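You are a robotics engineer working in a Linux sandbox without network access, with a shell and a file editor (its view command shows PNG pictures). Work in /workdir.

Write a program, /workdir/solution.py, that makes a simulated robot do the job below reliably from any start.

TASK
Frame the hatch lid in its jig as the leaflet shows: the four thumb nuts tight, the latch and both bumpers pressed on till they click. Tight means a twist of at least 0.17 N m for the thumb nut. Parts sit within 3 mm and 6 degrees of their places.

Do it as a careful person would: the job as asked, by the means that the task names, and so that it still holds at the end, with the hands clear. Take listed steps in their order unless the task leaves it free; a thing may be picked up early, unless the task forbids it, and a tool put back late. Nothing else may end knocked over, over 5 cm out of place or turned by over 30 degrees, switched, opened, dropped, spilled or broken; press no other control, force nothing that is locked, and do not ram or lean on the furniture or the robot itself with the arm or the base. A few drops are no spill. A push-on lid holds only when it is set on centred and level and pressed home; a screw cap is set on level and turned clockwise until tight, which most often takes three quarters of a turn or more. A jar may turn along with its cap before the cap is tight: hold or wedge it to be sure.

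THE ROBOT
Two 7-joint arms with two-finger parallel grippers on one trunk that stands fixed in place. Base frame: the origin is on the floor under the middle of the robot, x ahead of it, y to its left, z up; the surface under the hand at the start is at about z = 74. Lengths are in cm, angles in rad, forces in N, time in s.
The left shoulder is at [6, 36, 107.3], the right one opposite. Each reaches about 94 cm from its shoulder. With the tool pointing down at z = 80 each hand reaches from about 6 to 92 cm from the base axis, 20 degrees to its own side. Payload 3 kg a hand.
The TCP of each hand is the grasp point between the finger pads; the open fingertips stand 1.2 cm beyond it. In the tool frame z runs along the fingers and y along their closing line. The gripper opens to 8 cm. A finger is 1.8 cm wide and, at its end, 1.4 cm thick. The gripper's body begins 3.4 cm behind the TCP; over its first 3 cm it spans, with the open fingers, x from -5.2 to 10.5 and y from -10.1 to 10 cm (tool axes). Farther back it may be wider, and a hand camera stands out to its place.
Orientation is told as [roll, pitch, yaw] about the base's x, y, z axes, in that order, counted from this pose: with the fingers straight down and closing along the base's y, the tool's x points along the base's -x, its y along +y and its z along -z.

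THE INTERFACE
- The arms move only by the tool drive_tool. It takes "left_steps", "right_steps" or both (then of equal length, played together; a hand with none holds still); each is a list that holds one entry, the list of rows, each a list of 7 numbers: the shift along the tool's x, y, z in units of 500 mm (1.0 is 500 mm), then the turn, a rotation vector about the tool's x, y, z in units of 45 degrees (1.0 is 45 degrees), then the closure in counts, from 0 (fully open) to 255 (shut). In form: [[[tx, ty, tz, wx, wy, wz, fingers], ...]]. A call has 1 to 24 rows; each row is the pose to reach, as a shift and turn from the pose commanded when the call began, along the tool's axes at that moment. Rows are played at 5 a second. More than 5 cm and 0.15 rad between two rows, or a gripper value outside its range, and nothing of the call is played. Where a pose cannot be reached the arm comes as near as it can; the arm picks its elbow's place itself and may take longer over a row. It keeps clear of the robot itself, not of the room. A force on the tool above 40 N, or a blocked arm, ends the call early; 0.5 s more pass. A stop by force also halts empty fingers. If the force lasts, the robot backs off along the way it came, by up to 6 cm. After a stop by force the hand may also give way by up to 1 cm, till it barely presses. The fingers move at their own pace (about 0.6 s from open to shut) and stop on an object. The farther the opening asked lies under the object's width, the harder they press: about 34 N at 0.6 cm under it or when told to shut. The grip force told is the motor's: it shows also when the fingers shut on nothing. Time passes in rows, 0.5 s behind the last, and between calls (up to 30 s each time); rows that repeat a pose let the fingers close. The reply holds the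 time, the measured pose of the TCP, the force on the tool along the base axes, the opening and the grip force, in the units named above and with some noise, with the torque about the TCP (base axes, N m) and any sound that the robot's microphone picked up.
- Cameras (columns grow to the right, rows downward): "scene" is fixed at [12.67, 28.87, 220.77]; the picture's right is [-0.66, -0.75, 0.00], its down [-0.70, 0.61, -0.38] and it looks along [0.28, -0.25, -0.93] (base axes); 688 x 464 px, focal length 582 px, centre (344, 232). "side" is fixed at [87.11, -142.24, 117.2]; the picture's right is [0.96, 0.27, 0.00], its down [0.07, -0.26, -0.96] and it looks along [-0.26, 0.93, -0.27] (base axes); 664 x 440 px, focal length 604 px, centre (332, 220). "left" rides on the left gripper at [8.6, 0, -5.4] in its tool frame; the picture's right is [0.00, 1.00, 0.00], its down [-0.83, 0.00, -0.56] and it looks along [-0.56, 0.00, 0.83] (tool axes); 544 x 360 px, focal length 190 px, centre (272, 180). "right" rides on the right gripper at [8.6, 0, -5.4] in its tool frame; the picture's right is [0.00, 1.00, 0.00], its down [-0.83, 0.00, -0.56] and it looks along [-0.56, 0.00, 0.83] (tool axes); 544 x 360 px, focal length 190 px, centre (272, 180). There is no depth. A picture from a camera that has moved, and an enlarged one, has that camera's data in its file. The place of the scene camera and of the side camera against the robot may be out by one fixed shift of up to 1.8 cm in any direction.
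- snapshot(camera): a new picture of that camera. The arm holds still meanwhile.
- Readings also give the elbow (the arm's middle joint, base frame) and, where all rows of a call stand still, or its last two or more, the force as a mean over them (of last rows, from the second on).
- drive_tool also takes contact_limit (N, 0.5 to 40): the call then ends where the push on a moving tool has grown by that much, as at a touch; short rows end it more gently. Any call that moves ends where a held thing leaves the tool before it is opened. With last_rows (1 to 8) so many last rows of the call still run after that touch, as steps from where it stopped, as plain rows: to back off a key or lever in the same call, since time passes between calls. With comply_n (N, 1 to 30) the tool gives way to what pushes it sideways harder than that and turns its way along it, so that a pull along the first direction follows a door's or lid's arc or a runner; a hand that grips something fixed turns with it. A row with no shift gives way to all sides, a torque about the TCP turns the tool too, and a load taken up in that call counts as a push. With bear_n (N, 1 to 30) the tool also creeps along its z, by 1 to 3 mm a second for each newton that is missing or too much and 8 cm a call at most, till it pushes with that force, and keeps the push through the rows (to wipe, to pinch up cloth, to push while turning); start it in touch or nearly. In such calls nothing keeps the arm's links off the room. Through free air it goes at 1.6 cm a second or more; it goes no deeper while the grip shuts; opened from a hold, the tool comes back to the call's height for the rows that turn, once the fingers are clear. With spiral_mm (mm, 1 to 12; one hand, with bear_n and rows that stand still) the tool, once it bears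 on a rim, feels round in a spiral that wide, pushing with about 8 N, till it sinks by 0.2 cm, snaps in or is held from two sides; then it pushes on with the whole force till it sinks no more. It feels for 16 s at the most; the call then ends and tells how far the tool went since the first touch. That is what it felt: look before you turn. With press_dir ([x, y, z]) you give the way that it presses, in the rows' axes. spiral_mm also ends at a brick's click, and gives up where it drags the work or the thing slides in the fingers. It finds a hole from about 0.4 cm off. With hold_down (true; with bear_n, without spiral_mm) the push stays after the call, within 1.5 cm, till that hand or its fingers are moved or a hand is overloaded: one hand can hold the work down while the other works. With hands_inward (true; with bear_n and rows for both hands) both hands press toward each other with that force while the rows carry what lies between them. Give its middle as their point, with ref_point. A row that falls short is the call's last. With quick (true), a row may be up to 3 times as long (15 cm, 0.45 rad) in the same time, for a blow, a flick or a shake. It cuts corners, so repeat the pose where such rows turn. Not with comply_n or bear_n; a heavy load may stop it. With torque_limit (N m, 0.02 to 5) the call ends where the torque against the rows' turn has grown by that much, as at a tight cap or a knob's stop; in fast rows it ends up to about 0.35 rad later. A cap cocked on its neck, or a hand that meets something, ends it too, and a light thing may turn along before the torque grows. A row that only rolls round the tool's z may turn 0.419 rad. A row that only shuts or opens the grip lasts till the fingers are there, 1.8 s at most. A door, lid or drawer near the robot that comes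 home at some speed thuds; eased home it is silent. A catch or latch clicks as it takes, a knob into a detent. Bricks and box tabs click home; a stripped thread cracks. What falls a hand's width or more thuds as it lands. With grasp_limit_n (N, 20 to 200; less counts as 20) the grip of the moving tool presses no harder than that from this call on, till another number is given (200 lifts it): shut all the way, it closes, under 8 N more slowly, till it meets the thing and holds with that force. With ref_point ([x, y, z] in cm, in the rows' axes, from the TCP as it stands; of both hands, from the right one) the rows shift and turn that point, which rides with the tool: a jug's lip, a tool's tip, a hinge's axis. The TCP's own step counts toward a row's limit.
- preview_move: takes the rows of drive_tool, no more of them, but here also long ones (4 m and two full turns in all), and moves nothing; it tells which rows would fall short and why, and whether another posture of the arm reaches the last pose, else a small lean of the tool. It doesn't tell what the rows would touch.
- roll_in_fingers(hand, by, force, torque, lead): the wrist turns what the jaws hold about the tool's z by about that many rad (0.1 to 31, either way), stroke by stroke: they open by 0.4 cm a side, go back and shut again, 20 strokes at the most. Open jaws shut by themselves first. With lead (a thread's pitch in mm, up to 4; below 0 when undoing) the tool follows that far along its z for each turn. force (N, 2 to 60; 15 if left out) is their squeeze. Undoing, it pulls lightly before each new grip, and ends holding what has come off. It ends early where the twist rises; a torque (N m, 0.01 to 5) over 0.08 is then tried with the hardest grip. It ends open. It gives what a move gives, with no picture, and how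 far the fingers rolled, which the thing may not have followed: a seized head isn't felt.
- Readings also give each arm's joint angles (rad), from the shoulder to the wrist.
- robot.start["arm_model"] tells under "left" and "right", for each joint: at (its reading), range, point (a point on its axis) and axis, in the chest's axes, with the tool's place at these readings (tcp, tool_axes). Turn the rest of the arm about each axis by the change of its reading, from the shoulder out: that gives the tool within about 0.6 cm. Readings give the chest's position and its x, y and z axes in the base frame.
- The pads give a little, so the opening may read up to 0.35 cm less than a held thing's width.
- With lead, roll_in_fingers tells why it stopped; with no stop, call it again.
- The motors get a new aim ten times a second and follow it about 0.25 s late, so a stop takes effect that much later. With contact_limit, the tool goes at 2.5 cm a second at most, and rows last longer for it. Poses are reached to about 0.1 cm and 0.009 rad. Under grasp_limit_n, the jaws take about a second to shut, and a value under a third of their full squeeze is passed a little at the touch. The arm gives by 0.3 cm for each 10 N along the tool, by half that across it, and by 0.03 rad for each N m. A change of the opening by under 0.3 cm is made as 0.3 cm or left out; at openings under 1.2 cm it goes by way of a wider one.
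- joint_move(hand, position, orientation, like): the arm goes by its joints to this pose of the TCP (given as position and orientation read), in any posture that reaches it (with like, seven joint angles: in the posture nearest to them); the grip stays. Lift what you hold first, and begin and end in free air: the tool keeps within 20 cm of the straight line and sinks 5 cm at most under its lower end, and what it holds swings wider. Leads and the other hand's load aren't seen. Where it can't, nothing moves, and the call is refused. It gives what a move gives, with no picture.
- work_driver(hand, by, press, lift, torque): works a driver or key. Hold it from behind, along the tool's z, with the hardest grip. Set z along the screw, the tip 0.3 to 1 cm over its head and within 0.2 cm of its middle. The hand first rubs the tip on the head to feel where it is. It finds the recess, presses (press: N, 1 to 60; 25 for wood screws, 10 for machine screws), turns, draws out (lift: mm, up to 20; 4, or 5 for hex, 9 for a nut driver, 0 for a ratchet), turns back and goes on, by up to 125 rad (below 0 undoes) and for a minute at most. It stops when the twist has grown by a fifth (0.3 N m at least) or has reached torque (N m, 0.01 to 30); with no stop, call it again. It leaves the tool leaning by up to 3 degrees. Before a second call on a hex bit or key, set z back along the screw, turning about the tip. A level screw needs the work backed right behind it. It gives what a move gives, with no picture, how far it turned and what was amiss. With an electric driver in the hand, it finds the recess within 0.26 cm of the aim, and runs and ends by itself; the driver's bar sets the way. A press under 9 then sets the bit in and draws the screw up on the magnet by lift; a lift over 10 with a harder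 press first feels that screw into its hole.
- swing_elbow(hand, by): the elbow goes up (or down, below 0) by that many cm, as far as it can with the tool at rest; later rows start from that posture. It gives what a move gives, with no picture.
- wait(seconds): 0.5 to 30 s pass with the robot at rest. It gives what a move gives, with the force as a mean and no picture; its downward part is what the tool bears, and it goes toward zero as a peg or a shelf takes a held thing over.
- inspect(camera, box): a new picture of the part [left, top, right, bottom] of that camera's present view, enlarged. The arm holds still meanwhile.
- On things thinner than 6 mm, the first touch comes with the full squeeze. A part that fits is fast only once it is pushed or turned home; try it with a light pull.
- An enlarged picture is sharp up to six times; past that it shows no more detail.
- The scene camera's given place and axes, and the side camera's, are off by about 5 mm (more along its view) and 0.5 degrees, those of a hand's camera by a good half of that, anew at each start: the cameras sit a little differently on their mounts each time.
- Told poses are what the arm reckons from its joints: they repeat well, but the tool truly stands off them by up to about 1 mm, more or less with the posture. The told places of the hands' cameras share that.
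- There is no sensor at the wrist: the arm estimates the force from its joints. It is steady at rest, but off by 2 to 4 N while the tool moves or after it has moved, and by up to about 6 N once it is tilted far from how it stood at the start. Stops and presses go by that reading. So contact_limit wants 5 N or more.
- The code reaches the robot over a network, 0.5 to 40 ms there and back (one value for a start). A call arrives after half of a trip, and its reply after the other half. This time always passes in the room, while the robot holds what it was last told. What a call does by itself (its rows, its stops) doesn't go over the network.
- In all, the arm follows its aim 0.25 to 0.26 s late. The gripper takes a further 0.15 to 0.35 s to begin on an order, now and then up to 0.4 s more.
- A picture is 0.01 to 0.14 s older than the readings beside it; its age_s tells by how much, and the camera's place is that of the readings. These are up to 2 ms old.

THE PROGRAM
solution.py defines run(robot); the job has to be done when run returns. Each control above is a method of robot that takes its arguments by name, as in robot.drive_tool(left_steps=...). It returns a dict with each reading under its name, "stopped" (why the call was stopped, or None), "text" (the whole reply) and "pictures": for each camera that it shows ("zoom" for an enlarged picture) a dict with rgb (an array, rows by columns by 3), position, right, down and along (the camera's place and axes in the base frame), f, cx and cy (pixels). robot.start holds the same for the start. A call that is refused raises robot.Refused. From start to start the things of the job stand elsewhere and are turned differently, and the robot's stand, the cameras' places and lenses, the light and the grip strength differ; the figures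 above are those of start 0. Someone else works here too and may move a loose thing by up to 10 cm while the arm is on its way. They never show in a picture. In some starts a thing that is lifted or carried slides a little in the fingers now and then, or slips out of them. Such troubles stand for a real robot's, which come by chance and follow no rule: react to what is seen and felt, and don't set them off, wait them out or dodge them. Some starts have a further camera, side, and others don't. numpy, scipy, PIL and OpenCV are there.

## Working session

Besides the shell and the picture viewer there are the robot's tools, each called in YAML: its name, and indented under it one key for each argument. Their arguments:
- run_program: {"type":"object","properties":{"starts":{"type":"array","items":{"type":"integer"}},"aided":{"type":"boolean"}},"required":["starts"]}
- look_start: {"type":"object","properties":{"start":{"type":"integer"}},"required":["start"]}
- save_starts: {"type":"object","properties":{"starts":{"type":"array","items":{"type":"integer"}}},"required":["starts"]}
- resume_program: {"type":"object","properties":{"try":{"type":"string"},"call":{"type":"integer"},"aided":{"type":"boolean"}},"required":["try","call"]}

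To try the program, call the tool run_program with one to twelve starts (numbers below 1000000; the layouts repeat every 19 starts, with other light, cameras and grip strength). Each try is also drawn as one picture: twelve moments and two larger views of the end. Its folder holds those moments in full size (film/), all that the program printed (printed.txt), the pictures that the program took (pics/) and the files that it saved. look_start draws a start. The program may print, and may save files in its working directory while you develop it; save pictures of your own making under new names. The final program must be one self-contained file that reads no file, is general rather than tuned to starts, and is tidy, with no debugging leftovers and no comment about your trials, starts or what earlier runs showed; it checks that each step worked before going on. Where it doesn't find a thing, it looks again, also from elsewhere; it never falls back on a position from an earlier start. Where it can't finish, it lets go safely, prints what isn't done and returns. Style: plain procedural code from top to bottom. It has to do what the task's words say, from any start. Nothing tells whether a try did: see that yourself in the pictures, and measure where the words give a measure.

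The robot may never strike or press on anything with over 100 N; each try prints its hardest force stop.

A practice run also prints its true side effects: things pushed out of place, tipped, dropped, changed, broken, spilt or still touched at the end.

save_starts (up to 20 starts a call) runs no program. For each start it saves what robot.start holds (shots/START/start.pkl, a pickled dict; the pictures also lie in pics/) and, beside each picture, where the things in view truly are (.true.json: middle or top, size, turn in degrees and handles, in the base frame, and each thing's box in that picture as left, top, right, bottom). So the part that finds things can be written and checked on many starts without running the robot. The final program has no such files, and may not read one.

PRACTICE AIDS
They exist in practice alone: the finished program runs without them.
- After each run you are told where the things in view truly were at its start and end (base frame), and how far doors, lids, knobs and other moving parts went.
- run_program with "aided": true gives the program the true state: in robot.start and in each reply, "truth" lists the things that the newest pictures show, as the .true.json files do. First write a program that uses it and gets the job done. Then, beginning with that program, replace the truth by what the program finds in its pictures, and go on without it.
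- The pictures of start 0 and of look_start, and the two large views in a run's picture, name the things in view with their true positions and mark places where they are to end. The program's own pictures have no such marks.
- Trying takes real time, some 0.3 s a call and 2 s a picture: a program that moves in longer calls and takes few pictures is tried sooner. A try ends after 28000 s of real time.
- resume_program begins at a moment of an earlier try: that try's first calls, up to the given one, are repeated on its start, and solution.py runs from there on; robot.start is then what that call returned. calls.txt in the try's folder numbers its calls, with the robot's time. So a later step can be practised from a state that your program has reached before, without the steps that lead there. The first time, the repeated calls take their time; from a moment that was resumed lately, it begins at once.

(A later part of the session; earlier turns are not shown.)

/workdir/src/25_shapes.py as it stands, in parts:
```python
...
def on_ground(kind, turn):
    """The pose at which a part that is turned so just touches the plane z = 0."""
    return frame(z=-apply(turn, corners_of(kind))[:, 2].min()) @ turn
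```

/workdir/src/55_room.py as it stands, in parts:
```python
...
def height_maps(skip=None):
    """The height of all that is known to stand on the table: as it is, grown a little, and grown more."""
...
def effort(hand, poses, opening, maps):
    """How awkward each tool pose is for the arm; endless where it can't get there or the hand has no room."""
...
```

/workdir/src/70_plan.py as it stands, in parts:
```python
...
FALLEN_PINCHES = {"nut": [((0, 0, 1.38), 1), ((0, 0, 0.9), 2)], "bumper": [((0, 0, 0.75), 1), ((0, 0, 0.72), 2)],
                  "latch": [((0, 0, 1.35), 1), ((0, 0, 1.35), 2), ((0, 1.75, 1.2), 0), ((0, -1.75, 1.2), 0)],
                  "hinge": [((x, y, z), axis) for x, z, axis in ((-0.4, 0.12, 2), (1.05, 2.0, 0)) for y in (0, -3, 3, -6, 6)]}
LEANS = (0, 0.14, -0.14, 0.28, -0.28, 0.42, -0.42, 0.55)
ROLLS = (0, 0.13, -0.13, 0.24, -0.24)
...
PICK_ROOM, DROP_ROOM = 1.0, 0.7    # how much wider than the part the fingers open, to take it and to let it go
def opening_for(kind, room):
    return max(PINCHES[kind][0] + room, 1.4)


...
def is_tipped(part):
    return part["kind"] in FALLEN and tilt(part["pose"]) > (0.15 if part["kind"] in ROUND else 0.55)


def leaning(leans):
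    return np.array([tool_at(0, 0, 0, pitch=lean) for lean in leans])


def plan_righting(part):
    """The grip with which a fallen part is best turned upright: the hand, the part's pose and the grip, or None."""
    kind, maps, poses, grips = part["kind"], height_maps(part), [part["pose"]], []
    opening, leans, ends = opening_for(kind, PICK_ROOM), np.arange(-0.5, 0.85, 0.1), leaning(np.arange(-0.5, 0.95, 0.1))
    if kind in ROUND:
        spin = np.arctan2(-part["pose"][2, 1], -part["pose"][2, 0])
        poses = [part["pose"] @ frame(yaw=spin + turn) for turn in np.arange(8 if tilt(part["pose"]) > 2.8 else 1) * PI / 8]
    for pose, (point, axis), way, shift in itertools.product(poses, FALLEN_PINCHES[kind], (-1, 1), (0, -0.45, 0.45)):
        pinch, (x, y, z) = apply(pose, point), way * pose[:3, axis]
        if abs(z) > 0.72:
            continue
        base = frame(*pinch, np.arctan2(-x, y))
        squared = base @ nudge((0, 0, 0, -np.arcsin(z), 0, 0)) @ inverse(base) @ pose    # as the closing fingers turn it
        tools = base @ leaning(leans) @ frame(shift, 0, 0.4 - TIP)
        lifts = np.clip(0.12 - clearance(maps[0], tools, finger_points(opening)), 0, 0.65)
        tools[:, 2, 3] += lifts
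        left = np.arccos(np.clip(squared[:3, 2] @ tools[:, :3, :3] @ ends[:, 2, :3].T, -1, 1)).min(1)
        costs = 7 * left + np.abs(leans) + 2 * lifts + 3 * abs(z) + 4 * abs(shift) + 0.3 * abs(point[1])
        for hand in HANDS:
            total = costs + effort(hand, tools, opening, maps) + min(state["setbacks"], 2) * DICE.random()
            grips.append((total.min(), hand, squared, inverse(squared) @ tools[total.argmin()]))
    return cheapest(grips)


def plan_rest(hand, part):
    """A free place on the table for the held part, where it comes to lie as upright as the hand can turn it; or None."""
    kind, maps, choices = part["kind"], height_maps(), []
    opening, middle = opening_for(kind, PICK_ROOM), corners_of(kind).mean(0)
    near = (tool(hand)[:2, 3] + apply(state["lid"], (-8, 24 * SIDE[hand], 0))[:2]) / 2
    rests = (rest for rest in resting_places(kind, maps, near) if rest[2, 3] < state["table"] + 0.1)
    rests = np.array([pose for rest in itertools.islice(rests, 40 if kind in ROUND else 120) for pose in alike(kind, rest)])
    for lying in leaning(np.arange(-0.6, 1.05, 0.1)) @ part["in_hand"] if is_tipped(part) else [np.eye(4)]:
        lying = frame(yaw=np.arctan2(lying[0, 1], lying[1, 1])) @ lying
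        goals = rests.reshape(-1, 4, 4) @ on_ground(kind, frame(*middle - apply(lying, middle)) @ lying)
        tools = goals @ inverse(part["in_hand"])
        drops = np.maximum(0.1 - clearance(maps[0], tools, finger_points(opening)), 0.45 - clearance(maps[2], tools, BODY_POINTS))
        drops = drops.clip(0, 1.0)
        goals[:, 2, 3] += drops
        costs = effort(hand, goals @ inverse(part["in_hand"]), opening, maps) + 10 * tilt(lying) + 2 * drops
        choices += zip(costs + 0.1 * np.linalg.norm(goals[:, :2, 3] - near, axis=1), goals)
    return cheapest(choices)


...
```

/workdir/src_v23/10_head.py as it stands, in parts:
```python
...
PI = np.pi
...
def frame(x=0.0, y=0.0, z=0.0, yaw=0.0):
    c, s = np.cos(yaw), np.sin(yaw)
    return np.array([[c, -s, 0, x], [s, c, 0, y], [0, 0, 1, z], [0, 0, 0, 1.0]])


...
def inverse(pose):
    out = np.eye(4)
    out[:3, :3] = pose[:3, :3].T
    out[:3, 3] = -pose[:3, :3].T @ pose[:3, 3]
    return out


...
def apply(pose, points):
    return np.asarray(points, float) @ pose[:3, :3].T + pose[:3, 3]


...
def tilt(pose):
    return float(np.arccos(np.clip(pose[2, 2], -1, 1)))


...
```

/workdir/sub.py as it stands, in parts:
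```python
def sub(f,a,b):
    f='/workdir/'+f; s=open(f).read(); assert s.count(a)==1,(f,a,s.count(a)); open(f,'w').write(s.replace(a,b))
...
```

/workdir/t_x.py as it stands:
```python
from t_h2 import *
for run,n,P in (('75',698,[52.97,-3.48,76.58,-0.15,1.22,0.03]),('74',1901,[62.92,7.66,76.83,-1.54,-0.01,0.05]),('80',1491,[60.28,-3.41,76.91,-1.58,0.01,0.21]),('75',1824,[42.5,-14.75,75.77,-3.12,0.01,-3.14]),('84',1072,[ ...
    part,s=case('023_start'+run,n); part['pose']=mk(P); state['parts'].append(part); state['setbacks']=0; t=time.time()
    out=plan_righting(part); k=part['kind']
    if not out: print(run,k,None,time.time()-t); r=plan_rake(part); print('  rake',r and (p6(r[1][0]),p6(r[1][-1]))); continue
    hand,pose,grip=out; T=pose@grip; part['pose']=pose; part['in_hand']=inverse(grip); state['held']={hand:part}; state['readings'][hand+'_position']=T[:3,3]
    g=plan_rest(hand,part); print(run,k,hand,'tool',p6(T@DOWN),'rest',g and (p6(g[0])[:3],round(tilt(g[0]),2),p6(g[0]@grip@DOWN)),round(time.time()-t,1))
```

```bash
cd /workdir && cat src/40_motion.py src/50_map.py; cat exp/dev.py
```

```text
# ------------------------------------------------------------------ the arms

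HANDS = ("left", "right")
SIDE = {"left": 1, "right": -1}
DOWN = np.diag([-1.0, 1.0, -1.0, 1.0])
TIP = 1.2                 # from the TCP to the fingertips
STRETCH = (24.0, 71.4)    # least and most distance from the shoulder to the wrist
TURN = 2.6                # most turn of the wrist from the middle of its range
state = {}


class Trouble(Exception):
    """A step did not work out."""


class Slip(Trouble):
    """The held part has left the fingers."""


def call(control, **arguments):
    """Works a control of the robot and keeps its readings."""
    reply = getattr(state["robot"], control)(**arguments)
    state["readings"].update({name: value for name, value in reply.items() if name != "pictures"})
    state["heard"] += str(reply.get("heard", ""))
    return reply


def reading(hand, name):
    return np.array(state["readings"][f"{hand}_{name}"], float)


def tool_at(x, y, z, yaw=0.0, pitch=0.0, roll=0.0):
    pose = frame(x, y, z)
    pose[:3, :3] = Rotation.from_euler("xyz", (roll, pitch, yaw)).as_matrix()
    return pose @ DOWN


def tool(hand):
    return tool_at(*reading(hand, "position"), *reading(hand, "orientation")[::-1])


def raised(pose, height):
    return frame(z=height) @ pose


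def posture(hand, poses):
    """For tool poses: the distance from the shoulder to the wrist, and the wrist's turn from its middle."""
    axis = poses[..., :3, 2]
    flange = poses[..., :3, 3] - state["shoulder"][hand] - 20.7 * axis
    out = flange * (1, 1, 0)
    out = out - axis * (out * axis).sum(-1, keepdims=True)
    out = out / np.linalg.norm(out, axis=-1, keepdims=True)
    turn = SIDE[hand] * PI / 4 - np.arctan2((out * poses[..., :3, 1]).sum(-1), -(out * poses[..., :3, 0]).sum(-1))
    return np.linalg.norm(flange - 8.8 * out, axis=-1), wrap(turn)


def to_polar(hand, pose):
    """A tool pose as radius, azimuth and height about the shoulder, and turn, pitch and roll of the wrist."""
    x, y = pose[:2, 3] - state["shoulder"][hand][:2]
    roll, pitch, yaw = Rotation.from_matrix((pose @ DOWN)[:3, :3]).as_euler("xyz")
    azimuth = np.arctan2(y, x)
    return np.array([np.hypot(x, y), azimuth, pose[2, 3], wrap(yaw - azimuth + SIDE[hand] * PI / 4), pitch, roll])


def from_polar(hand, polar):
    radius, azimuth, z, turn, pitch, roll = polar
    x, y = state["shoulder"][hand][:2] + radius * np.array([np.cos(azimuth), np.sin(azimuth)])
    return tool_at(x, y, z, turn + azimuth - SIDE[hand] * PI / 4, pitch, roll)


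def within_reach(hand, pose):
    """The pose, drawn toward the shoulder or pushed away from it until the arm reaches it with ease."""
    for _ in range(3):
        stretch = posture(hand, pose)[0]
        pose = from_polar(hand, to_polar(hand, pose) + [np.clip(stretch, STRETCH[0], STRETCH[1] - 2) - stretch, 0, 0, 0, 0, 0])
    return pose


def arc(hand, start, goal):
    """Poses that swing round the shoulder from start to goal."""
    a, b = to_polar(hand, start), to_polar(hand, goal)
    count = int(max(length(goal[:3, 3] - start[:3, 3]) / 2, length(b[3:] - a[3:]) / 0.1)) + 2
    return [within_reach(hand, from_polar(hand, polar)) for polar in np.linspace(a, b, count)[1:-1]]


def paced(poses, pace):
    """Rows along the way through the poses, at most pace cm apart, easing in and out."""
    steps = [between(a, b) for a, b in zip(poses, poses[1:])]
    ends = np.cumsum([0] + [max(length(step[:3]) / pace, length(step[3:]) / min(0.125, 0.04 * pace), 1e-6) for step in steps])
    weights = np.ones(int(np.ceil(ends[-1])))
    if len(weights) > 2:
        weights = np.r_[0.5, weights[1:], 0.5]
    places = np.interp(np.cumsum(weights) / weights.sum() * ends[-1], ends, np.arange(len(ends)))
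    return [poses[i] @ nudge(steps[i] * (place - i)) for place in places for i in [min(int(place), len(steps) - 1)]]


def play(hand, poses, **options):
    """Drives the tool through the poses, a row each; gives the last reply.

    Rows count from the commanded pose, round which the joints stick a little; state["aim"] follows it.
    """
    unit = np.array([50, 50, 50, PI / 4, PI / 4, PI / 4])
    for first in range(0, len(poses), 24):
        chunk = poses[first:first + 24]
        rows = [[*map(float, between(state["aim"][hand], pose) / unit), state["closure"][hand]] for pose in chunk]
        reply = call("drive_tool", **{f"{hand}_steps": [rows]}, **options)
        miss = between(chunk[-1], tool(hand))
        off = reply["stopped"] or "bear_n" in options or length(miss[:3]) > 0.18 or length(miss[3:]) > 0.02
        state["aim"][hand] = tool(hand) if off else chunk[-1] @ nudge(0.35 * miss)
        if hand in state["held"] and not holds(hand, state["held"][hand]["kind"]):
            part = state["held"].pop(hand)
            part["pose"] = tool(hand) @ part["in_hand"]
            raise Slip(f"the {part['kind']} slipped out of the fingers")
        if reply["stopped"]:
            break
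    return reply


def move(hand, *goals, pace=4.0, **options):
    return play(hand, paced([state["aim"][hand], *goals], pace), **options)


def settle(hand, goal, points, tolerance):
    """Creeps up on the goal until the points, which ride with the tool, are over their places; gives the miss."""
    for attempt in range(9):
        miss = np.linalg.norm((apply(tool(hand), points) - apply(goal, points)) * (1, 1, 0.3), axis=1).max()
        if miss < tolerance * (1 + 0.12 * attempt) or attempt == 8:
            return miss
        if move(hand, goal, pace=0.5, contact_limit=10)["stopped"]:
            raise Trouble(f"the {hand} hand met something")


def choose_opening(hand, opening):
    """Sets the opening that the next rows ask for."""
    state["closure"][hand] = float(np.clip(255 * (1 - opening / 8), 0, 255))


def set_fingers(hand, opening):
    choose_opening(hand, opening)
    play(hand, [state["aim"][hand]])


def width(hand):
    return float(reading(hand, "gripper_width"))


def holds(hand, kind):
    return width(hand) > 0.3 * PINCHES[kind][0]


# ------------------------------------------------------------------ the hand cameras

def camera_pose(picture):
    pose = np.eye(4)
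    pose[:3, :3] = Rotation.from_matrix(np.array([picture["right"], picture["down"], picture["along"]]).T).as_matrix()
    pose[:3, 3] = picture["position"]
    return pose


def take(hand, box):
    """An enlarged picture of a box of the hand's camera, as a view with the camera's corrected pose."""
    picture = call("inspect", camera=hand, box=[float(edge) for edge in box])["pictures"]["zoom"]
    told = camera_pose(picture)
    return dict(rgb=picture["rgb"], f=picture["f"], centre=np.array([picture["cx"], picture["cy"]]),
                camera=told @ state["mount_error"][hand], hand=[(hand_shape(width(hand)), tool(hand))])


def views_of(hand, points, zoom=1.0):
    """Views that cover the points, enlarged at least zoom times."""
    lens = state["lens"][hand]
    size = lens["size"]
    pixel, depth = project(dict(lens, camera=tool(hand) @ state["mount"][hand] @ state["mount_error"][hand]), points)
    pixel = np.clip(pixel[depth > 1], 0, size)
    if not len(pixel):
        return []
    low, extent = pixel.min(0), np.ptp(pixel, axis=0) + 1
    tiles = np.ceil(extent / size * zoom - 0.1).clip(1).astype(int)
    box = size * np.clip((extent / tiles / size).max() * 1.06, 1 / 6, 1)
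    views = []
    for tile in itertools.product(*map(range, tiles)):
        corner = np.clip(low + (np.array(tile) + 0.5) * extent / tiles - box / 2, 0, size - box)
        views.append(take(hand, [*corner, *(corner + box)]))
    return views


def begin(robot):
    start = robot.start
    state.update(robot=robot, readings={name: value for name, value in start.items() if name != "pictures"},
                 aim={}, closure={}, shoulder={}, mount={}, mount_error={}, lens={}, held={}, heard="", setbacks=0,
                 working=None, lost_at=None, table=74.0, wall=np.inf, lid=None, leaflet=None, parts=[], bare=np.zeros(MAP_SIZE, bool))
    for hand in HANDS:
        picture = start["pictures"][hand] if hand in start["pictures"] else call("snapshot", camera=hand)["pictures"][hand]
        state["aim"][hand], state["closure"][hand] = tool(hand), 0.0
        state["shoulder"][hand] = np.array(start["chest position"]) + start["arm_model"][hand]["point"][1]
        state["mount"][hand] = inverse(tool(hand)) @ camera_pose(picture)
        state["mount_error"][hand] = np.eye(4)
        state["lens"][hand] = dict(f=picture["f"], centre=np.array([picture["cx"], picture["cy"]]),
                                   size=np.array(picture["rgb"].shape[1::-1], float))

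# ------------------------------------------------------------------ finding things on the table

CELL = 0.25      # side of a cell of the table maps
SYMMETRY = {"short tube": 2, "long tube": 2, "rib": 2, "nut": 0, "bumper": 0}    # like turns; 0: round


def hand_mask(view):
    """1 where the picture is free of the hand."""
    free = np.ones(view["rgb"].shape[:2], np.uint8)
    for shape, pose in view["hand"]:
        for corners in shape["corners"]:
            hull = cv2.convexHull(np.clip(project(view, apply(pose, corners))[0], -9000, 9000).astype(np.int32))
            cv2.fillConvexPoly(free, hull, 0)
    return cv2.erode(free, np.ones((5, 5)), borderValue=0)


def laid_flat(views, area, z, cell):
    """Lays views from one place on the level plane at z, over the area (x0, x1, y0, y1).

    Gives for each cell its three tones and how much brighter it is than its surroundings, and whether it was seen.
    """
    x, y = np.meshgrid(np.arange(area[0], area[1], cell), np.arange(area[2], area[3], cell), indexing="ij")
    points = np.dstack([x, y, np.full(x.shape, z)])
    total, count = np.zeros(x.shape + (4,), np.float32), np.zeros(x.shape, np.float32)
    for view in views:
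        pixel = (project(view, points)[0] - 0.5).astype(np.float32)
        seen = cv2.remap(hand_mask(view), pixel, None, cv2.INTER_NEAREST) > 0
        if seen.any():
            tone = cv2.remap(tones(view), pixel, None, cv2.INTER_LINEAR, borderMode=cv2.BORDER_REFLECT)
            usual = cv2.medianBlur((tone[..., 0] * 44).astype(np.uint8), 33) / 44
            total += seen[..., None] * np.dstack([tone, tone[..., 0] - usual])
            count += seen
    return total / np.maximum(count, 1)[..., None], count > 0


def table_map(views, area, z):
    """For each cell of the area: how wood-coloured it is, how much it stands out as a small thing, and whether it was seen."""
    tone, seen = laid_flat(views, area, z, CELL)
    warmth, glare = tone[..., 1].copy(), tone[..., 3]
    wood = cv2.morphologyEx(warmth, cv2.MORPH_CLOSE, cv2.getStructuringElement(cv2.MORPH_ELLIPSE, (25, 25)))
    stands_out = np.clip((wood - warmth + 0.5 * np.maximum(glare - 0.1, 0) - 0.07) / 0.16, 0, 1) * seen
    return warmth, np.float32(stands_out), seen


def stencil(outline, yaw, margin=0.0, radius=0.0):
    """The turned outline, grown by margin, as a square picture round its origin that spans at least radius."""
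    corners = np.array(outline) @ frame(yaw=yaw)[:2, :2].T
    half = int(max(np.linalg.norm(corners, axis=1).max() + 3.5, radius) / CELL)
    out = np.zeros((2 * half + 1,) * 2, np.uint8)
    cv2.fillPoly(out, [np.rint((corners[:, ::-1] / CELL + half) * 16).astype(np.int32)], 1, shift=4)
    return np.float32(ndimage.distance_transform_edt(out == 0) * CELL <= margin) if margin else np.float32(out)


def slide(layer, kernel):
    return cv2.filter2D(layer, -1, kernel, borderType=cv2.BORDER_CONSTANT)


def spots(stands_out, kind):
    """Cells and turns at which the kind's outline fits things that stand out, each with the area that it explains."""
    outline, turns = SHAPES[kind]["face"], SYMMETRY.get(kind, 1)
    size = np.ptp(outline, axis=0).max()
    yaws = np.arange(0, 2 * PI / turns, min(0.9 / size, 0.2)) if turns else [0.0]
    best, best_yaw = np.full(stands_out.shape, -1.0, np.float32), np.zeros(stands_out.shape)
    for yaw in yaws:
        inner = stencil(outline, yaw)
        score = slide(stands_out, (inner - (stencil(outline, yaw, 1.2) - stencil(outline, yaw, 0.4))) / inner.sum())
        best, best_yaw = np.maximum(best, score), np.where(score > best, yaw, best_yaw)
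    peaks = np.argwhere((best > 0.3) & (best == ndimage.maximum_filter(best, 9)))
    return [((best[i, j] - 0.3) * inner.sum(), i, j, best_yaw[i, j]) for i, j in peaks]


def footprint(kind, pose):
    """Points that cover the part's outline, on the table."""
    inner = stencil(SHAPES[kind]["face"], 0.0)
    return apply(pose, np.c_[(np.argwhere(inner[::2, ::2] > 0) * 2 - len(inner) // 2) * CELL, [0] * int(inner[::2, ::2].sum())])[:, :2]


def gap(a, b):
    """The least distance between two sets of points."""
    return float(np.linalg.norm(a[:, None] - b[None], axis=2).min())


def fit_flat(kind, pose, views, shapes=SHAPES):
    """Fits a part that lies flat near the pose, and tries it turned round where its outline leaves doubt."""
    turn = 0.9 / np.ptp(SHAPES[kind]["face"], axis=0).max() if SYMMETRY.get(kind, 1) else 0
    yaws = {"hinge": (0, PI), "latch": (0, PI / 2, PI, -PI / 2)}.get(kind, (0,))
    fits = [fit(shapes[kind], pose @ frame(yaw=yaw), views, (0.7, 0.7, 0, 0, 0, turn), (1, 1, 0.04, 0, 0, turn)) for yaw in yaws]
    best, share, count = max(fits, key=lambda found: found[1])
    return raised(best, pose[2, 3] - best[2, 3]), share, count


def flat_guesses(views, area, kinds):
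    """Kinds and poses that would explain what stands out from the table, each with the area explained, the best first."""
    table, eye = state["table"], views[0]["camera"][:3, 3]
    stands_out = table_map(views, area, table + 1.0)[1]
    guesses = []
    for kind in kinds:
        for explained, i, j, yaw in spots(stands_out, kind):
            seen = np.array([area[0] + i * CELL, area[2] + j * CELL]) - eye[:2]
            x, y = eye[:2] + seen * (eye[2] - table - SHAPES[kind]["face_z"]) / (eye[2] - table - 1.0)
            guesses.append((explained, kind, frame(x, y, table, yaw)))
    return sorted(guesses, key=lambda guess: -guess[0])


def find_parts(views, area):
    """The parts that lie on the table in the area, as seen in views from one place."""
    parts, sure = [], []
    for explained, kind, pose in flat_guesses(views, area, SHAPES):
        points = footprint(kind, pose)
        if any(explained < 0.6 * more and gap(points, other) < 0.3 for more, other in sure):
            continue
        pose, share, count = fit_flat(kind, pose, views)
        if share > (0.34 if kind == "nut" else 0.45) and count > 30:
            parts.append(dict(kind=kind, pose=pose, share=share, merit=(share - 0.33) * explained ** 0.5))
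            if share > 0.6:
                sure.append((explained, points))
    return distinct(parts)


def apart(part, others):
    points = footprint(part["kind"], part["pose"])
    return all(gap(points, footprint(other["kind"], other["pose"])) > 0.4 for other in others)


def distinct(parts):
    """Of parts that overlap, the best one."""
    kept = []
    for part in sorted(parts, key=lambda part: -part["merit"]):
        if apart(part, kept):
            kept.append(part)
    return kept


def find_lid(views, area):
    """The pose of the lid, a grey sheet amid the wood, and the share of its edges that were found."""
    warmth, _, seen = table_map(views, area, state["table"] + LID_TOP)
    warmth = np.float32(np.where(seen, warmth, np.median(warmth[seen])))
    best = (-1.0, None)
    for yaw in np.arange(-PI / 2, PI / 2, 0.06):
        inner = stencil(LID["face"], yaw)
        band = stencil(LID["face"], yaw, 2.5) - inner
        rim = inner - cv2.erode(inner, np.ones((17, 17)))
        score = slide(warmth, band / band.sum() - rim / rim.sum())
        i, j = np.unravel_index(score.argmax(), score.shape)
        if score[i, j] > best[0]:
            best = (score[i, j], frame(area[0] + i * CELL, area[2] + j * CELL, state["table"] + LID_TOP, yaw))
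    return fit(LID, best[1], views, (0.7, 0.7, 1.0, 0, 0, 0.04), (1, 1, 1, 0, 0, 0.1))[:2]


def find_leaflet(views, lid):
    """The pose of the leaflet, whose white foot stands on the wood behind the lid; None if it isn't seen."""
    area = (lid[0, 3] + 8, lid[0, 3] + 50, lid[1, 3] - 50, lid[1, 3] + 50)
    warmth, _, seen = table_map(views, area, state["table"])
    warmth = np.float32(np.where(seen, warmth - np.percentile(warmth[seen], 80), -0.1))
    best = (0.12, None)
    for yaw in np.arange(-0.7, 0.7, 0.025):
        sheet, front, back = (stencil(outline, yaw, radius=30) for outline in (
            rectangle(0.3, 3, -21, 21), rectangle(-2.5, 2, -25, 25), rectangle(-0.3, 3, -22.5, 22.5)))
        band = np.maximum(front - back, 0)
        score = slide(warmth, band / band.sum() - sheet / sheet.sum())
        i, j = np.unravel_index(score.argmax(), score.shape)
        if score[i, j] > best[0]:
            best = (score[i, j], frame(area[0] + i * CELL, area[2] + j * CELL, state["table"], yaw))
    if best[1] is not None:
        return fit(LEAFLET, best[1], views, (0, 2, 0, 0, 0, 0), (0, 1, 0, 0, 0, 0))[0]


# ================= development hooks
import pickle, time, sys, traceback, builtins
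_T0 = time.time(); _N = [0]; _K = [0]
def note(*a):
    with open('log.txt', 'a') as f: builtins.print(f'[{_N[0]} {time.time()-_T0:.0f}s]', *[np.round(x, 3).tolist() if isinstance(x, (np.ndarray, float, np.floating)) else x for x in a], file=f)
def p6(P): return np.r_[P[:3, 3], Rotation.from_matrix(P[:3, :3]).as_euler('xyz')]
_call = call
def call(control, **a):
    _N[0] += 1
    r = _call(control, **a)
    if 'left_elbow' in r and r['left_elbow'][1] > 43.5: note('ELBOW', r['left_elbow'], r['left_position'])
    extra = {k: v for k, v in r.items() if not k.startswith(('left', 'right', 'chest', 'stop', 'truth', 'hardest')) and k not in ('stopped', 'text', 't', 'pictures')}
    if control in ('inspect', 'snapshot'):
        pass
    elif r.get('stopped') or extra or 'bear_n' in a or control not in ('drive_tool', 'swing_elbow'):
        h = a.get('hand') or ('left' if 'left_steps' in a else 'right')
        note('CALL', control, {k: v for k, v in a.items() if 'steps' not in k and k != 'press_dir'}, str(r.get('stopped')).replace('stopped in ', '').replace('the force on the tool changed by as much as was asked', 'CONTACT').split('; the commanded')[0][:110], extra, 't', r['t'], r[h + '_position'], 'F', r[h + '_wrist_force'], 'w', r[h + '_gripper_width'])
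    return r
def overlay(view, shape, pose, things=()):
    im = view['rgb'].copy(); e = find_edges(view, shape, pose, 0.15, things)
    if e:
        for p, w in zip(e['pixel'], match(e, np.zeros(6), 0.025)[1]):
            cv2.circle(im, (int((p[0]-.5)*16), int((p[1]-.5)*16)), 12, (0, 255, 0) if w > 0.4 else (255, 0, 0), -1, cv2.LINE_AA, 4)
    return im
_fit = fit
def fit(shape, pose, views, search, free, things=()):
    out = _fit(shape, pose, views, search, free, things); who = sys._getframe(1).f_code.co_name
    if who == '<listcomp>': who = sys._getframe(2).f_code.co_name
    if who == 'fit_flat': who = sys._getframe(2 if sys._getframe(1).f_code.co_name == 'fit_flat' else 3).f_code.co_name
    if who not in ('find_parts', 'fit_lying', 'reconcile') and views:
        _K[0] += 1; name = f'f{_N[0]:04d}_{_K[0]}_{who}'
        note('fit', name, 'd', between(pose, out[0]), 'q', round(out[1], 2), out[2], len(views))
        ims = [overlay(v, shape, out[0], things) for v in views[:6]]; c = min(len(ims), 2 if len(ims) < 5 else 3)
        ims += [ims[0] * 0] * (-len(ims) % c)
        cv2.imwrite(name + '.jpg', np.vstack([np.hstack(ims[i:i + c]) for i in range(0, len(ims), c)])[..., ::-1])
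    return out
import builtins
def print(*a): note('PRINT', *a)
def checkpoint(tag=''):
    pickle.dump({k: v for k, v in state.items() if k not in ('robot',)}, open(f'state{_N[0]:04d}.pkl', 'wb'))
def restore(robot, path):
    state.update(pickle.load(open(path, 'rb')), robot=robot); _N[0] = int(path[-8:-4]); state.setdefault('aim', {h: tool(h) for h in HANDS})
_move = move
def move(hand, *goals, **o):
    r = _move(hand, *goals, **o)
    if sys._getframe(1).f_code.co_name in ('fly','settle','let_go','pick_up','tighten','wind','free_hand') and not r['stopped']: return r
    note(' move', sys._getframe(1).f_code.co_name, hand[0], 'err', between(goals[-1], tool(hand)), 'F', reading(hand, 'wrist_force'), 'w', width(hand), 'STOP' if r['stopped'] else '')
    return r
_settle = settle
def settle(hand, goal, points, tol):
    n = _N[0]; m = _settle(hand, goal, points, tol)
    if tol < .1: note(' settle', m, _N[0] - n)
    return m
_plan_carry = plan_carry
def plan_carry(parts, slots):
    checkpoint(parts[0]['kind'])
    out = _plan_carry(parts, slots)
    if out:
        part, hand, grip, held, goal, slot = out
        note('PLAN', part['kind'], hand, p6(part['pose'])[[0, 1, 5]].round(1), 'grip', p6(grip).round(2), 'to', p6(goal)[[0, 1, 5]].round(1), slot is not None)
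    return out
def _logged(name):
    f = globals()[name]
    def g(part):
        out = f(part)
        if out or name != 'plan_roll': note('PLAN', name, part['kind'], p6(part['pose']).round(2), out and out[0], out and (p6(out[1][0]).round(2), p6(out[1][-1])[:3].round(1)) if name != 'plan_righting' else out and p6(out[1] @ out[2]).round(2))
        return out
    globals()[name] = g
for _n in ('plan_rake', 'plan_roll', 'plan_righting'): _logged(_n)
_best_lying = best_lying
def best_lying(part, sights, guesses):
    pose, share = _best_lying(part, sights, guesses)
    note('PRINT hunt', part['kind'], p6(part['pose'])[:3].round(1), '->', p6(pose).round(2), round(share, 2))
    return pose, share
_identify = identify
def identify(part, sights):
    pickle.dump((part, [[{k: v for k, v in w.items() if k != 'tones'} for w in s] for s in sights], {k: v for k, v in state.items() if k != 'robot'}), open(f'lost{_N[0]:04d}.pkl', 'wb'))
    before = list(state['parts']); out = _identify(part, sights); tag = lambda ps: [(p['kind'], p6(p['pose'])[:2].round().tolist()) for p in ps]
    far = lambda p, qs: p is not part and not any(q['kind'] == p['kind'] and length(q['pose'][:2, 3] - p['pose'][:2, 3]) < .7 for q in qs)
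    gone, new = [p for p in before if far(p, state['parts'])], [p for p in state['parts'] if far(p, before)]
    if gone or new or out and part.get('aside'): note('PRINT', *['aside'] * bool(part.get('aside')), *(['gone', tag(gone)] if gone else []), *(['new', tag(new)] if new else []))
    return out
_survey = survey
def survey(hand):
    _survey(hand)
    if hand == 'right': note('PRINT surveyed', 'wall', state['wall'] - state['lid'][1, 3], {k: [round(p['share'], 2) for p in loose(k)] for k, s in STEPS if len(loose(k)) != len(s)})
_finish = finish
def finish():
    checkpoint('end'); _finish()
    builtins.print(sum(len(open_slots(s)) for k, s in STEPS), 'left')
```

```bash
cd /workdir && cat src/65_hunt.py; cat ep.sh; time python3 t_x.py
```

```text
# ------------------------------------------------------------------ finding a part that has gone astray

RANGE = 12       # how far from its last place a part is looked for
LAYER = 0.4      # height of a layer of the room that is searched
WAYS = 8         # directions of edges that are told apart
# The turns about its x and y at which a part that has fallen over comes to lie.
FALLEN = {"nut": [(0, 0.9), (0, PI / 2), (0, PI)], "bumper": [(0, 0.8), (0, PI / 2), (0, PI)],
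          "hinge": [(0, -0.5), (0, 0.5), (0, 1.15), (0, PI / 2)],
          "latch": [(PI / 2, 0), (-PI / 2, 0), (0, PI / 2), (0, -1.1), (0, PI)]}


def look_round(place):
    """Sights of a place from three sides; a sight is the views from one of them."""
    maps, choices = height_maps(), []
    for hand in HANDS:
        poses = np.array([within_reach(hand, aimed_at(hand, place, turn, pitch, 23))
                          for pitch in (0.3, 0) for turn in (0, 0.8, -0.8, 1.5, -1.5, 2.1, -2.1)])
        poses = poses[np.isfinite(effort(hand, raised(poses, -2), 8, maps))]
        choices.append((len(poses) - 0.1 * length(place - state["shoulder"][hand]), hand, poses))
    _, hand, poses = max(choices, key=lambda choice: choice[0])
    if len(poses) < 2:
        raise Trouble("no hand gets round the place")
    eyes = (poses @ state["mount"][hand])[:, :3, 3]
    spans = np.linalg.norm(eyes[:, None] - eyes, axis=2)
    first, second = np.unravel_index(spans.argmax(), spans.shape)
    sights = []
    for index in (first, np.minimum(spans[first], spans[second]).argmax(), second):
        choose_opening(hand, 8)
        travel(hand, poses[index])
        sights.append(views_of(hand, place + grid(-15, 15, -15, 15, 0, 3), 2.2))
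    return sights


def edge_room(sights, middle, half, top):
    """For each direction, layer over the table and cell round the middle: how well the sights agree on an edge there."""
    fine, plane = CELL / 3, state["table"] + 2
    ticks, room = np.arange(-half, half + 1) * CELL, 0
    heights = state["table"] + np.arange(20) * LAYER
    for views in sights:
        eye, corner = views[0]["camera"][:3, 3], middle - ticks[-1] - 3
        tone, seen = laid_flat(views, np.ravel([corner, 2 * middle - corner], "F"), plane, fine)
        along_x, along_y = np.gradient(tone[..., :3], axis=(0, 1))
        likely = []
        for turn in np.arange(WAYS) * PI / WAYS:
            c, s = np.cos(turn), np.sin(turn)
            step = np.linalg.norm(c * along_y - s * along_x, axis=2) - np.linalg.norm(c * along_x + s * along_y, axis=2)
            step = np.maximum(step, 0) ** 2
            step = np.where(ndimage.minimum_filter(seen, 5), step / (step + 0.025 ** 2), 0.2)
            likely.append(cv2.GaussianBlur(cv2.dilate(np.float32(step), np.ones((5, 5))), (0, 0), 1.5))
        spread = ((eye[2] - plane) / (eye[2] - heights))[:, None]
        i, j = (np.rint((eye[k] + (middle[k] + ticks - eye[k]) * spread - corner[k]) / fine).astype(int).clip(0, seen.shape[k] - 1)
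                for k in (0, 1))
        room = room + np.sqrt(np.array(likely))[:, i[:, :, None], j[:, None]] / len(sights)
    under = top[cells(np.dstack(np.meshgrid(middle[0] + ticks, middle[1] + ticks, indexing="ij")))]
    return np.float32(room ** 2 * (heights[:, None, None] > under + 0.1))


def attitudes(kind):
    """The tilts in which a part may have come to lie, each with the headings that tell it apart."""
    size = np.ptp(SHAPES[kind]["face"], axis=0)
    yaws = np.arange(0, 2 * PI / (SYMMETRY.get(kind) or 1), min(0.7 / size.max(), 0.25))
    for fallen in ((0, 0), *FALLEN.get(kind, ())):
        ticks = np.arange(-2, 3, 2) if any(fallen) else np.arange(-3, 4)
        for pitch, roll in itertools.product(*(ticks * min(0.2, 1 / side) if side > 3 else [0] for side in size)):
            lying = on_ground(kind, nudge((0, 0, 0, roll, pitch, 0)) @ nudge((0, 0, 0, *fallen, 0)))
            yield lying, yaws[:1] if kind in ROUND and fallen[1] in (0, PI) else yaws


def likely_poses(kind, sights, middle, top):
    """The poses round the middle at which the kind's edges, as seen from above, are found best."""
    shape, corners, reach, above = ROUGH[kind], corners_of(kind), int(RANGE / CELL), np.array([0, 0, 100])
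    margin = int(np.linalg.norm(corners, axis=1).max() / CELL) + 6
    room, guesses = edge_room(sights, middle, reach + margin, top), []
    stride = 1 if kind in ROUND else 2
    for lying, yaws in attitudes(kind):
        points, along = outline_points(shape, apply(inverse(lying), above))
        points, along = apply(lying, points), along @ lying[:3, :3].T
        keep = np.flatnonzero(~hidden(points, above, [(shape, lying)]) & (np.abs(along[:, 2]) < 0.7))
        keep = keep[::1 + len(keep) // 60]
        layers = np.rint(points[keep, 2] / LAYER).astype(int).clip(0, 11)
        for yaw in yaws:
            ways = np.rint((np.arctan2(along[keep, 1], along[keep, 0]) + yaw) / PI * WAYS).astype(int) % WAYS
            places = np.rint(apply(frame(yaw=yaw), points[keep])[:, :2] / CELL).astype(int) + margin
            score = sum(room[way, k:k + 9, i:i + 2 * reach:stride, j:j + 2 * reach:stride]
                        for way, k, (i, j) in zip(ways, layers, places))
            k, i, j = np.unravel_index(score.argmax(), score.shape)
            pose = frame(*middle + (stride * np.array([i, j]) - reach) * CELL, state["table"] + k * LAYER, yaw) @ lying
            guesses.append((score[k, i, j] / len(keep), pose))
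    kept, (most, spacing) = [], (36, 0.5) if kind in ROUND else (24, 1.2)
    for _, pose in sorted(guesses, key=lambda guess: -guess[0])[:400]:
        if len(kept) < most and all(np.abs(apply(pose - other, corners)).max() > spacing for other in kept):
            kept.append(pose)
    return kept


def give_of(kind):
    """The turns about a part's three axes that move its ends by about 0.3 cm."""
    return 0.6 / np.maximum(np.ptp(SHAPES[kind]["face"], axis=0)[[1, 0, 0]], 2) * (1, 1, kind not in ROUND)


def seen_at(shape, pose, sights, turns, things):
    """The share of the shape's edges that the sights show at the pose, and their number."""
    fits = [fit(shape, pose, views, (0.12, 0.12, 0.12, 0, 0, 0), (0.05, 0.05, 0.05, *turns / 10), things) for views in sights]
    total = sum(count for _, _, count in fits)
    return sum(share * count for _, share, count in fits) / (total + 20), total


def fit_lying(kind, pose, sights, things):
    """Fits a part near the pose, with all its freedom; gives the pose and the share of its edges that were found."""
    turns = give_of(kind)
    for search in ((0.35, 0.35, 0.35, 0, 0, turns[2]), (0.15, 0.15, 0.15, turns[0], turns[1], 0)):
        pose = fit(ROUGH[kind], pose, sum(sights, []), search, (1, 1, 1, *turns), things)[0]
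    if kind in TUBES:
        roll = np.rint(np.arctan2(pose[2, 1], pose[2, 2]) / (PI / 2)) * PI / 2
        pose = pose @ nudge((0, 0, TUBE / 2, -roll, 0, 0)) @ frame(z=-TUBE / 2)
    return pose, seen_at(ROUGH[kind], pose, sights, turns, things)[0]


def holes_aside(kind, pose, sights):
    """Whether a tube lies with its holes to the side, so that no spots show along its top."""
    contrasts = [0.0]
    for view, (x, _) in itertools.product(sum(sights, []), SHAPES[kind]["holes"]):
        points = apply(pose, grid(x - 0.9, x + 0.9, 0, 0, TUBE, 0.08))
        pixel = project(view, points)[0].astype(int)
        inside = (pixel >= 0).all() and (pixel < view["rgb"].shape[1::-1]).all()
        if inside and not hidden(points, view["camera"][:3, 3], view["hand"]).any():
            tone = tones(view)[pixel[:, 1], pixel[:, 0]]
            contrasts.append(np.linalg.norm(tone - np.median(tone, axis=0), axis=1).max())
    return np.mean(contrasts) < 0.4


def credit(kind, pose, maps):
    """How far a pose is to be believed: not if it is buried, less if it floats or leans, and more on the open table."""
    points = apply(pose, np.r_[ROUGH[kind]["points"], corners_of(kind)])
    over = [points[:, 2] - top[cells(points)] for top in maps]
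    if np.mean(over[1] > 0.15) < 0.25 or maps[0][cells(points)].max() > state["table"] + 6:
        return 0.0
    feet, middle = np.float32(points[over[1] < 0.3, :2]), points[:, :2].mean(0)
    if not len(feet) or cv2.pointPolygonTest(cv2.convexHull(feet), tuple(middle), True) < -0.5 or np.mean(over[0] < -0.3) > 0.15:
        return 0.7
    in_the_open = maps[2][cells(points)].max() < state["table"] + 0.05
    return (1.2 if in_the_open else 1.0) * (0.9 if kind not in FALLEN and tilt(pose) > 0.12 else 1.0)


def best_lying(part, sights, guesses):
    """The pose near the part's last one that fits the sights best, and how well."""
    kind, maps, fits = part["kind"], height_maps(part), []
    guesses = [part["pose"], *guesses, *likely_poses(kind, sights, part["pose"][:2, 3], maps[0])]
    middle = frame(*SHAPES[kind]["points"].mean(0))
    for number in range(len(guesses) + 30):
        if number < len(guesses):
            guess = guesses[number]
        elif 0.25 < fits[0][1] < 0.7:    # the best fits so far are shaken up, in case a better one lies near
            guess = fits[number % 3][0] @ middle @ nudge(DICE.normal(0, (0.2, 0.2, 0.2, *give_of(kind)))) @ inverse(middle)
        else:
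            break
        pose, share = fit_lying(kind, guess, sights, standing(part))
        fits = sorted([*fits, (pose, share * credit(kind, pose, maps))], key=lambda found: -found[1])
    return fits[0]


def has_gone(part, sights):
    """Whether the sights show the place of a loose part, but not the part."""
    share, count = seen_at(ROUGH[part["kind"]], part["pose"], sights, give_of(part["kind"]), standing(part))
    return share < 0.42 and count > len(ROUGH[part["kind"]]["points"])


def identify(part, sights):
    """Brings what is known of the part and of its neighbours up to date; tells whether the part was found."""
    kind, (x, y) = part["kind"], part["pose"][:2, 3]
    state["parts"] = [other for other in state["parts"] if other is not part]
    state["parts"] = [other for other in state["parts"] if "slot" in other or not has_gone(other, sights)]
    area = (x - 18, x + 18, y - 18, y + 18)
    flat = find_parts(max(sights, key=lambda views: views[0]["camera"][2, 3]), area)
    note_parts([other for other in flat if other["kind"] != kind and other["share"] > 0.62])
    pose, share = best_lying(part, sights, [pose for views in sights for _, _, pose in flat_guesses(views, area, [kind])[:4]])
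    found = share > (0.56 if kind in TUBES else 0.45 if kind == "latch" else 0.5)
    if found:
        part.update(share=max(share, 0.55), aside=kind in TUBES and holes_aside(kind, pose, sights), pose=pose)
        part.pop("merit", None)
        for floor in (state["table"], state["lid"][2, 3]):
            if np.abs(apply(pose, holes_of(kind))[:, 2] - floor).max() < 0.35 and tilt(pose) < 0.15:
                part["pose"] = frame(*pose[:2, 3], floor, heading(pose))
        state["parts"].append(part)
    note_parts([other for other in flat if other["share"] > 0.55])
    return found


def hunt(part):
    """Looks for a part round its last place, however it lies there; forgets it if it isn't found."""
    return identify(part, look_round(np.r_[part["pose"][:2, 3], state["table"] + 1]))


def search(kind):
    """Goes over the whole table for a part that is missing, beginning where it was lost."""
    lid, known = state["lid"][:3, 3], len(loose(kind))
    first, state["lost_at"] = lid if state["lost_at"] is None else state["lost_at"], None
    places = np.r_[[first], lid + grid(-17, 17, -58, 46, 0, 18)] + DICE.uniform(-3, 3, 3) * (1, 1, 0)
    for x, y, _ in places[np.argsort(np.linalg.norm(places - first, axis=1))]:
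        try:
            hunt(dict(kind=kind, pose=frame(x, y, state["table"])))
        except Trouble as trouble:
            print(trouble)
        if len(loose(kind)) > known:
            return
    raise Trouble(f"the missing {kind} was not found")
#!/bin/bash
# usage: ep.sh RUN [n] : troubled episodes of a run
grep PRINT runs/$1/log.txt | sed 's/PRINT //; s/ [0-9]*s\]/]/' | N=${2:-7} FROM=${3:-0} python3 -c "
import sys,re,os
L=[l.strip() for l in sys.stdin]; n=int(os.environ['N'])
ep=[];cur=[]
for l in L:
    cur.append(l)
    if 'fitted:' in l or 'GAVE' in l: ep.append(cur);cur=[]
if cur: ep.append(cur)
for e in ep:
    if len(e)<=3 and 'fitted: ' in e[-1] and 'not f' not in e[-1] or int(e[0][1:e[0].index(']')])<int(os.environ['FROM']): continue
    s=[re.sub(r'hunt [a-z ]+\[.*?\] -> ','H',x) for x in e]
    print(' | '.join(s[:n]+(['...%d'%len(s)]+s[-1:] if len(s)>n else []))[:100*n])
"
75 hinge right tool [52.86, -3.02, 77.66, 0.0, 0.6, 1.76] rest ([49.49, -29.7, 80.89], 1.57, [50.18, -29.19, 81.68, 0.0, 1.0, 0.79]) 0.2
74 latch left tool [62.83, 9.19, 79.32, 0.0, -0.5, -1.52] rest ([50.91, 33.52, 74.42], 0.14, [52.46, 35.07, 76.35, 0.0, 0.9, 0.79]) 0.1
80 latch left tool [59.98, -1.91, 79.39, 0.0, -0.4, -1.36] rest ([45.6, 17.63, 74.59], 0.28, [43.62, 17.63, 76.73, 0.0, 0.9, 3.14]) 0.1
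75 nut right tool [42.53, -15.09, 75.59, 0.0, -0.4, 1.61] rest ([48.25, -20.67, 75.75], 1.92, [48.51, -20.78, 76.01, 0.0, 0.8, 2.75]) 0.3
84 nut right tool [50.0, -16.16, 76.47, 0.0, 0.0, 2.17] rest ([42.96, -18.88, 75.2], 1.57, [43.39, -17.98, 76.58, 0.0, -0.3, 3.14]) 0.2
85 bumper left tool [61.2, 6.5, 77.42, 0.0, -0.0, -1.71] rest ([59.97, 27.09, 74.84], 1.57, [60.42, 27.81, 76.29, 0.0, 0.0, 0.0]) 0.2
73 nut right tool [85.54, -16.44, 75.85, 0.0, 0.5, 2.79] rest ([68.97, -24.08, 74.8], 1.24, [68.97, -24.81, 75.81, 0.0, 0.8, 1.57]) 0.2<sys>:0: UserWarning: Gimbal lock detected. Setting third angle to zero since it is not possible to uniquely determine all angles.

real	0m2.229s
user	0m2.071s
sys	0m0.175s
```

```bash
cd /workdir && python3 - <<'E'
from sub import *
f='src/70_plan.py'
sub(f,'''        poses = [part["pose"] @ frame(yaw=spin + turn) for turn in np.arange(8 if tilt(part["pose"]) > 2.8 else 1) * PI / 8]
    for pose, (point, axis), way, shift in itertools.product(poses, FALLEN_PINCHES[kind], (-1, 1), (0, -0.45, 0.45)):
''','''        poses = [part["pose"] @ frame(yaw=spin + turn) for turn in np.arange(8 if overturned else 1) * PI / 8]
    pinches = [SHANK_PINCH] if kind == "nut" and overturned else FALLEN_PINCHES[kind]
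    for pose, (point, axis), way, shift in itertools.product(poses, pinches, (-1, 1), (0, -0.45, 0.45)):
''')
sub(f,'''    kind, maps, poses, grips = part["kind"], height_maps(part), [part["pose"]], []
    opening, leans, ends = opening_for(kind, PICK_ROOM), np.arange(-0.5, 0.85, 0.1), leaning(np.arange(-0.5, 0.95, 0.1))
''','''    kind, maps, poses, overturned, grips = part["kind"], height_maps(part), [part["pose"]], tilt(part["pose"]) > 2.8, []
    opening, leans, ends = opening_for(kind, PICK_ROOM), np.arange(-0.6, 0.85, 0.05), leaning(np.arange(-0.5, 0.95, 0.05))
''')
sub(f,'''LEANS = (0, 0.14''','''SHANK_PINCH = ((0, 0, 0.1), 1)    # of a nut that lies on its head
LEANS = (0, 0.14''')
sub(f,'''    for lying in leaning(np.arange(-0.6, 1.05, 0.1)) @ part["in_hand"] if is_tipped(part) else [np.eye(4)]:
        lying = frame(yaw=np.arctan2(lying[0, 1], lying[1, 1])) @ lying
        goals = rests.reshape(-1, 4, 4) @ on_ground(kind, frame(*middle - apply(lying, middle)) @ lying)
''','''    for lying in leaning(np.arange(-0.6, 1.1, 0.05)) @ part["in_hand"] if is_tipped(part) else [np.eye(4)]:
        lying = frame(yaw=np.arctan2(lying[0, 1], lying[1, 1])) @ lying
        lying = on_ground(kind, frame(*middle - apply(lying, middle)) @ lying)
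        goals = rests.reshape(-1, 4, 4) @ lying
''')
sub(f,'''        costs = effort(hand, goals @ inverse(part["in_hand"]), opening, maps) + 10 * tilt(lying) + 2 * drops
''','''        costs = effort(hand, goals @ inverse(part["in_hand"]), opening, maps) + 10 * tilt(lying) + 2 * (drops + apply(lying, middle)[2])
''')
E
./build.sh exp/dev.py exp/tumble.py && python3 t_x.py 2>/dev/null; cat src/55_room.py | sed -n 1,75p
```

```text
75 hinge right tool [52.86, -3.02, 77.66, 0.0, 0.6, 1.76] rest ([52.26, -30.15, 75.36], 1.57, [52.68, -30.27, 76.44, -0.0, 0.55, -0.0]) 0.2
74 latch left tool [62.82, 9.25, 79.28, 0.0, -0.6, -1.52] rest ([48.27, 32.62, 74.17], 0.09, [46.69, 31.04, 76.05, 0.0, 0.85, -2.36]) 0.2
80 latch left tool [59.97, -1.88, 79.37, 0.0, -0.45, -1.36] rest ([45.68, 17.63, 74.5], 0.23, [43.62, 17.63, 76.56, 0.0, 0.9, 3.14]) 0.2
75 nut right tool [42.52, -15.14, 76.37, 0.0, -0.5, 1.61] rest ([48.21, -20.66, 75.62], 1.77, [47.75, -20.47, 76.13, 0.0, 0.85, 2.75]) 0.5
84 nut right tool [50.02, -16.19, 76.43, 0.0, -0.05, 2.17] rest ([42.96, -18.88, 75.19], 1.57, [43.35, -17.98, 76.54, 0.0, -0.3, 3.14]) 0.4
85 bumper left tool [61.2, 6.5, 77.42, 0.0, 0.0, -1.71] rest ([60.6, 27.36, 74.81], 1.57, [60.65, 28.43, 76.1, -0.0, 0.25, 0.79]) 0.4
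73 nut right tool [85.57, -16.45, 75.87, 0.0, 0.45, 2.79] rest ([68.97, -24.09, 74.73], 1.19, [68.97, -24.8, 75.8, 0.0, 0.8, 1.57]) 0.4


# ------------------------------------------------------------------ keeping clear

MAP_CORNER = np.array([0.0, -100.0])
MAP_SIZE = (520, 800)


def cells(points):
    """The index of points in the maps of the whole table."""
    index = np.clip(np.rint((points[..., :2] - MAP_CORNER) / CELL).astype(int), 0, np.array(MAP_SIZE) - 1)
    return index[..., 0], index[..., 1]


def disc(radius):
    return cv2.getStructuringElement(cv2.MORPH_ELLIPSE, (2 * int(radius / CELL) + 1,) * 2)


def standing(skip=None):
    """The parts that are not in a hand, as (shape, pose)."""
    return [(SHAPES[part["kind"]], part["pose"]) for part in state["parts"]
            if part is not skip and all(part is not held for held in state["held"].values())]


def loose(kind):
    return [part for part in state["parts"] if part["kind"] == kind and "slot" not in part]


def height_maps(skip=None):
    """The height of all that is known to stand on the table: as it is, grown a little, and grown more."""
    things = standing(skip) + [(LID, state["lid"]), (JIG, state["lid"]), (LEAFLET, state["leaflet"])]
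    solids = [apply(pose, corners) for shape, pose in things if pose is not None for corners in shape["corners"]]
    top = np.full(MAP_SIZE, state["table"], np.float32)
    for corners in sorted(solids, key=lambda corners: corners[:, 2].max()):
        hull = cv2.convexHull(np.rint((corners[:, :2] - MAP_CORNER)[:, ::-1] / CELL * 16).astype(np.int32))
        cv2.fillConvexPoly(top, hull, float(corners[:, 2].max()), shift=4)
    return top, cv2.dilate(top, disc(0.5)), cv2.dilate(top, disc(1.0))


def grid(x0, x1, y0, y1, z, step):
    xs, ys = (np.linspace(a, b, int(np.ceil(abs(b - a) / step)) + 1) for a, b in ((x0, x1), (y0, y1)))
    return np.array([(x, y, z) for x in xs for y in ys])


def finger_points(opening):
    """Points on the fingers, in the tool's frame."""
    layers = ((TIP, 0, 1.4), (0.2, 1.65, 1.65), (-1.0, 2.1, 2.1), (-2.2, 3.1, 3.1))
    one = np.concatenate([grid(-0.9, 0.9, opening / 2 + a, opening / 2 + b, z, 0.36) for z, a, b in layers])
    return np.r_[one, one * (1, -1, 1)]


BODY_POINTS = np.concatenate([grid(-3.3, 3.3, -10.2, 10.2, -3.4, 1.7), grid(-5.2, -5.2, -6, 6, -3.4, 1.5),
                              grid(5, 10.8, -2.2, 2.2, -4.2, 1.5)]
                             + [[(7 * x, 7 * y, z) for x, y in circle(1)] for z in (-10, -16, -22)])


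def clearance(top, poses, points):
    """For each pose, how far its lowest point stays over the height map."""
    world = points @ np.swapaxes(poses[..., :3, :3], -1, -2) + poses[..., None, :3, 3]
    return (world[..., 2] - top[cells(world)]).min(-1)


def effort(hand, poses, opening, maps):
    """How awkward each tool pose is for the arm; endless where it can't get there or the hand has no room."""
    stretch, turn = posture(hand, poses)
    out, lean = poses[..., :2, 3] - state["shoulder"][hand][:2], poses[..., :2, 2]
    sideways = (out[..., 0] * lean[..., 1] - out[..., 1] * lean[..., 0]) / np.linalg.norm(out, axis=-1)
    spare = TURN - np.abs(turn) - 0.5 * np.abs(sideways) - 0.2 * np.linalg.norm(lean, axis=-1)
    across = -SIDE[hand] * poses[..., 1, 3]
    cost = 0.25 * np.maximum(stretch - 66, 0) + 3 * np.maximum(stretch - 70.5, 0)
    cost += 1.5 * np.maximum(0.5 - spare, 0) + 0.04 * np.maximum(across, 0)
    good = (stretch > STRETCH[0]) & (stretch < STRETCH[1]) & (spare > 0) & (across < 0.6 * poses[..., 0, 3] - 6)
    good &= (poses[..., 1, :3] @ BODY_POINTS.T).max(-1) + poses[..., 1, 3] < state["wall"] - 1.5
    fingers, chosen = finger_points(opening), poses[good]
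    cost[good] += np.where((clearance(maps[0], chosen, fingers) > 0.05) & (clearance(maps[2], chosen, BODY_POINTS) > 0.4),
```

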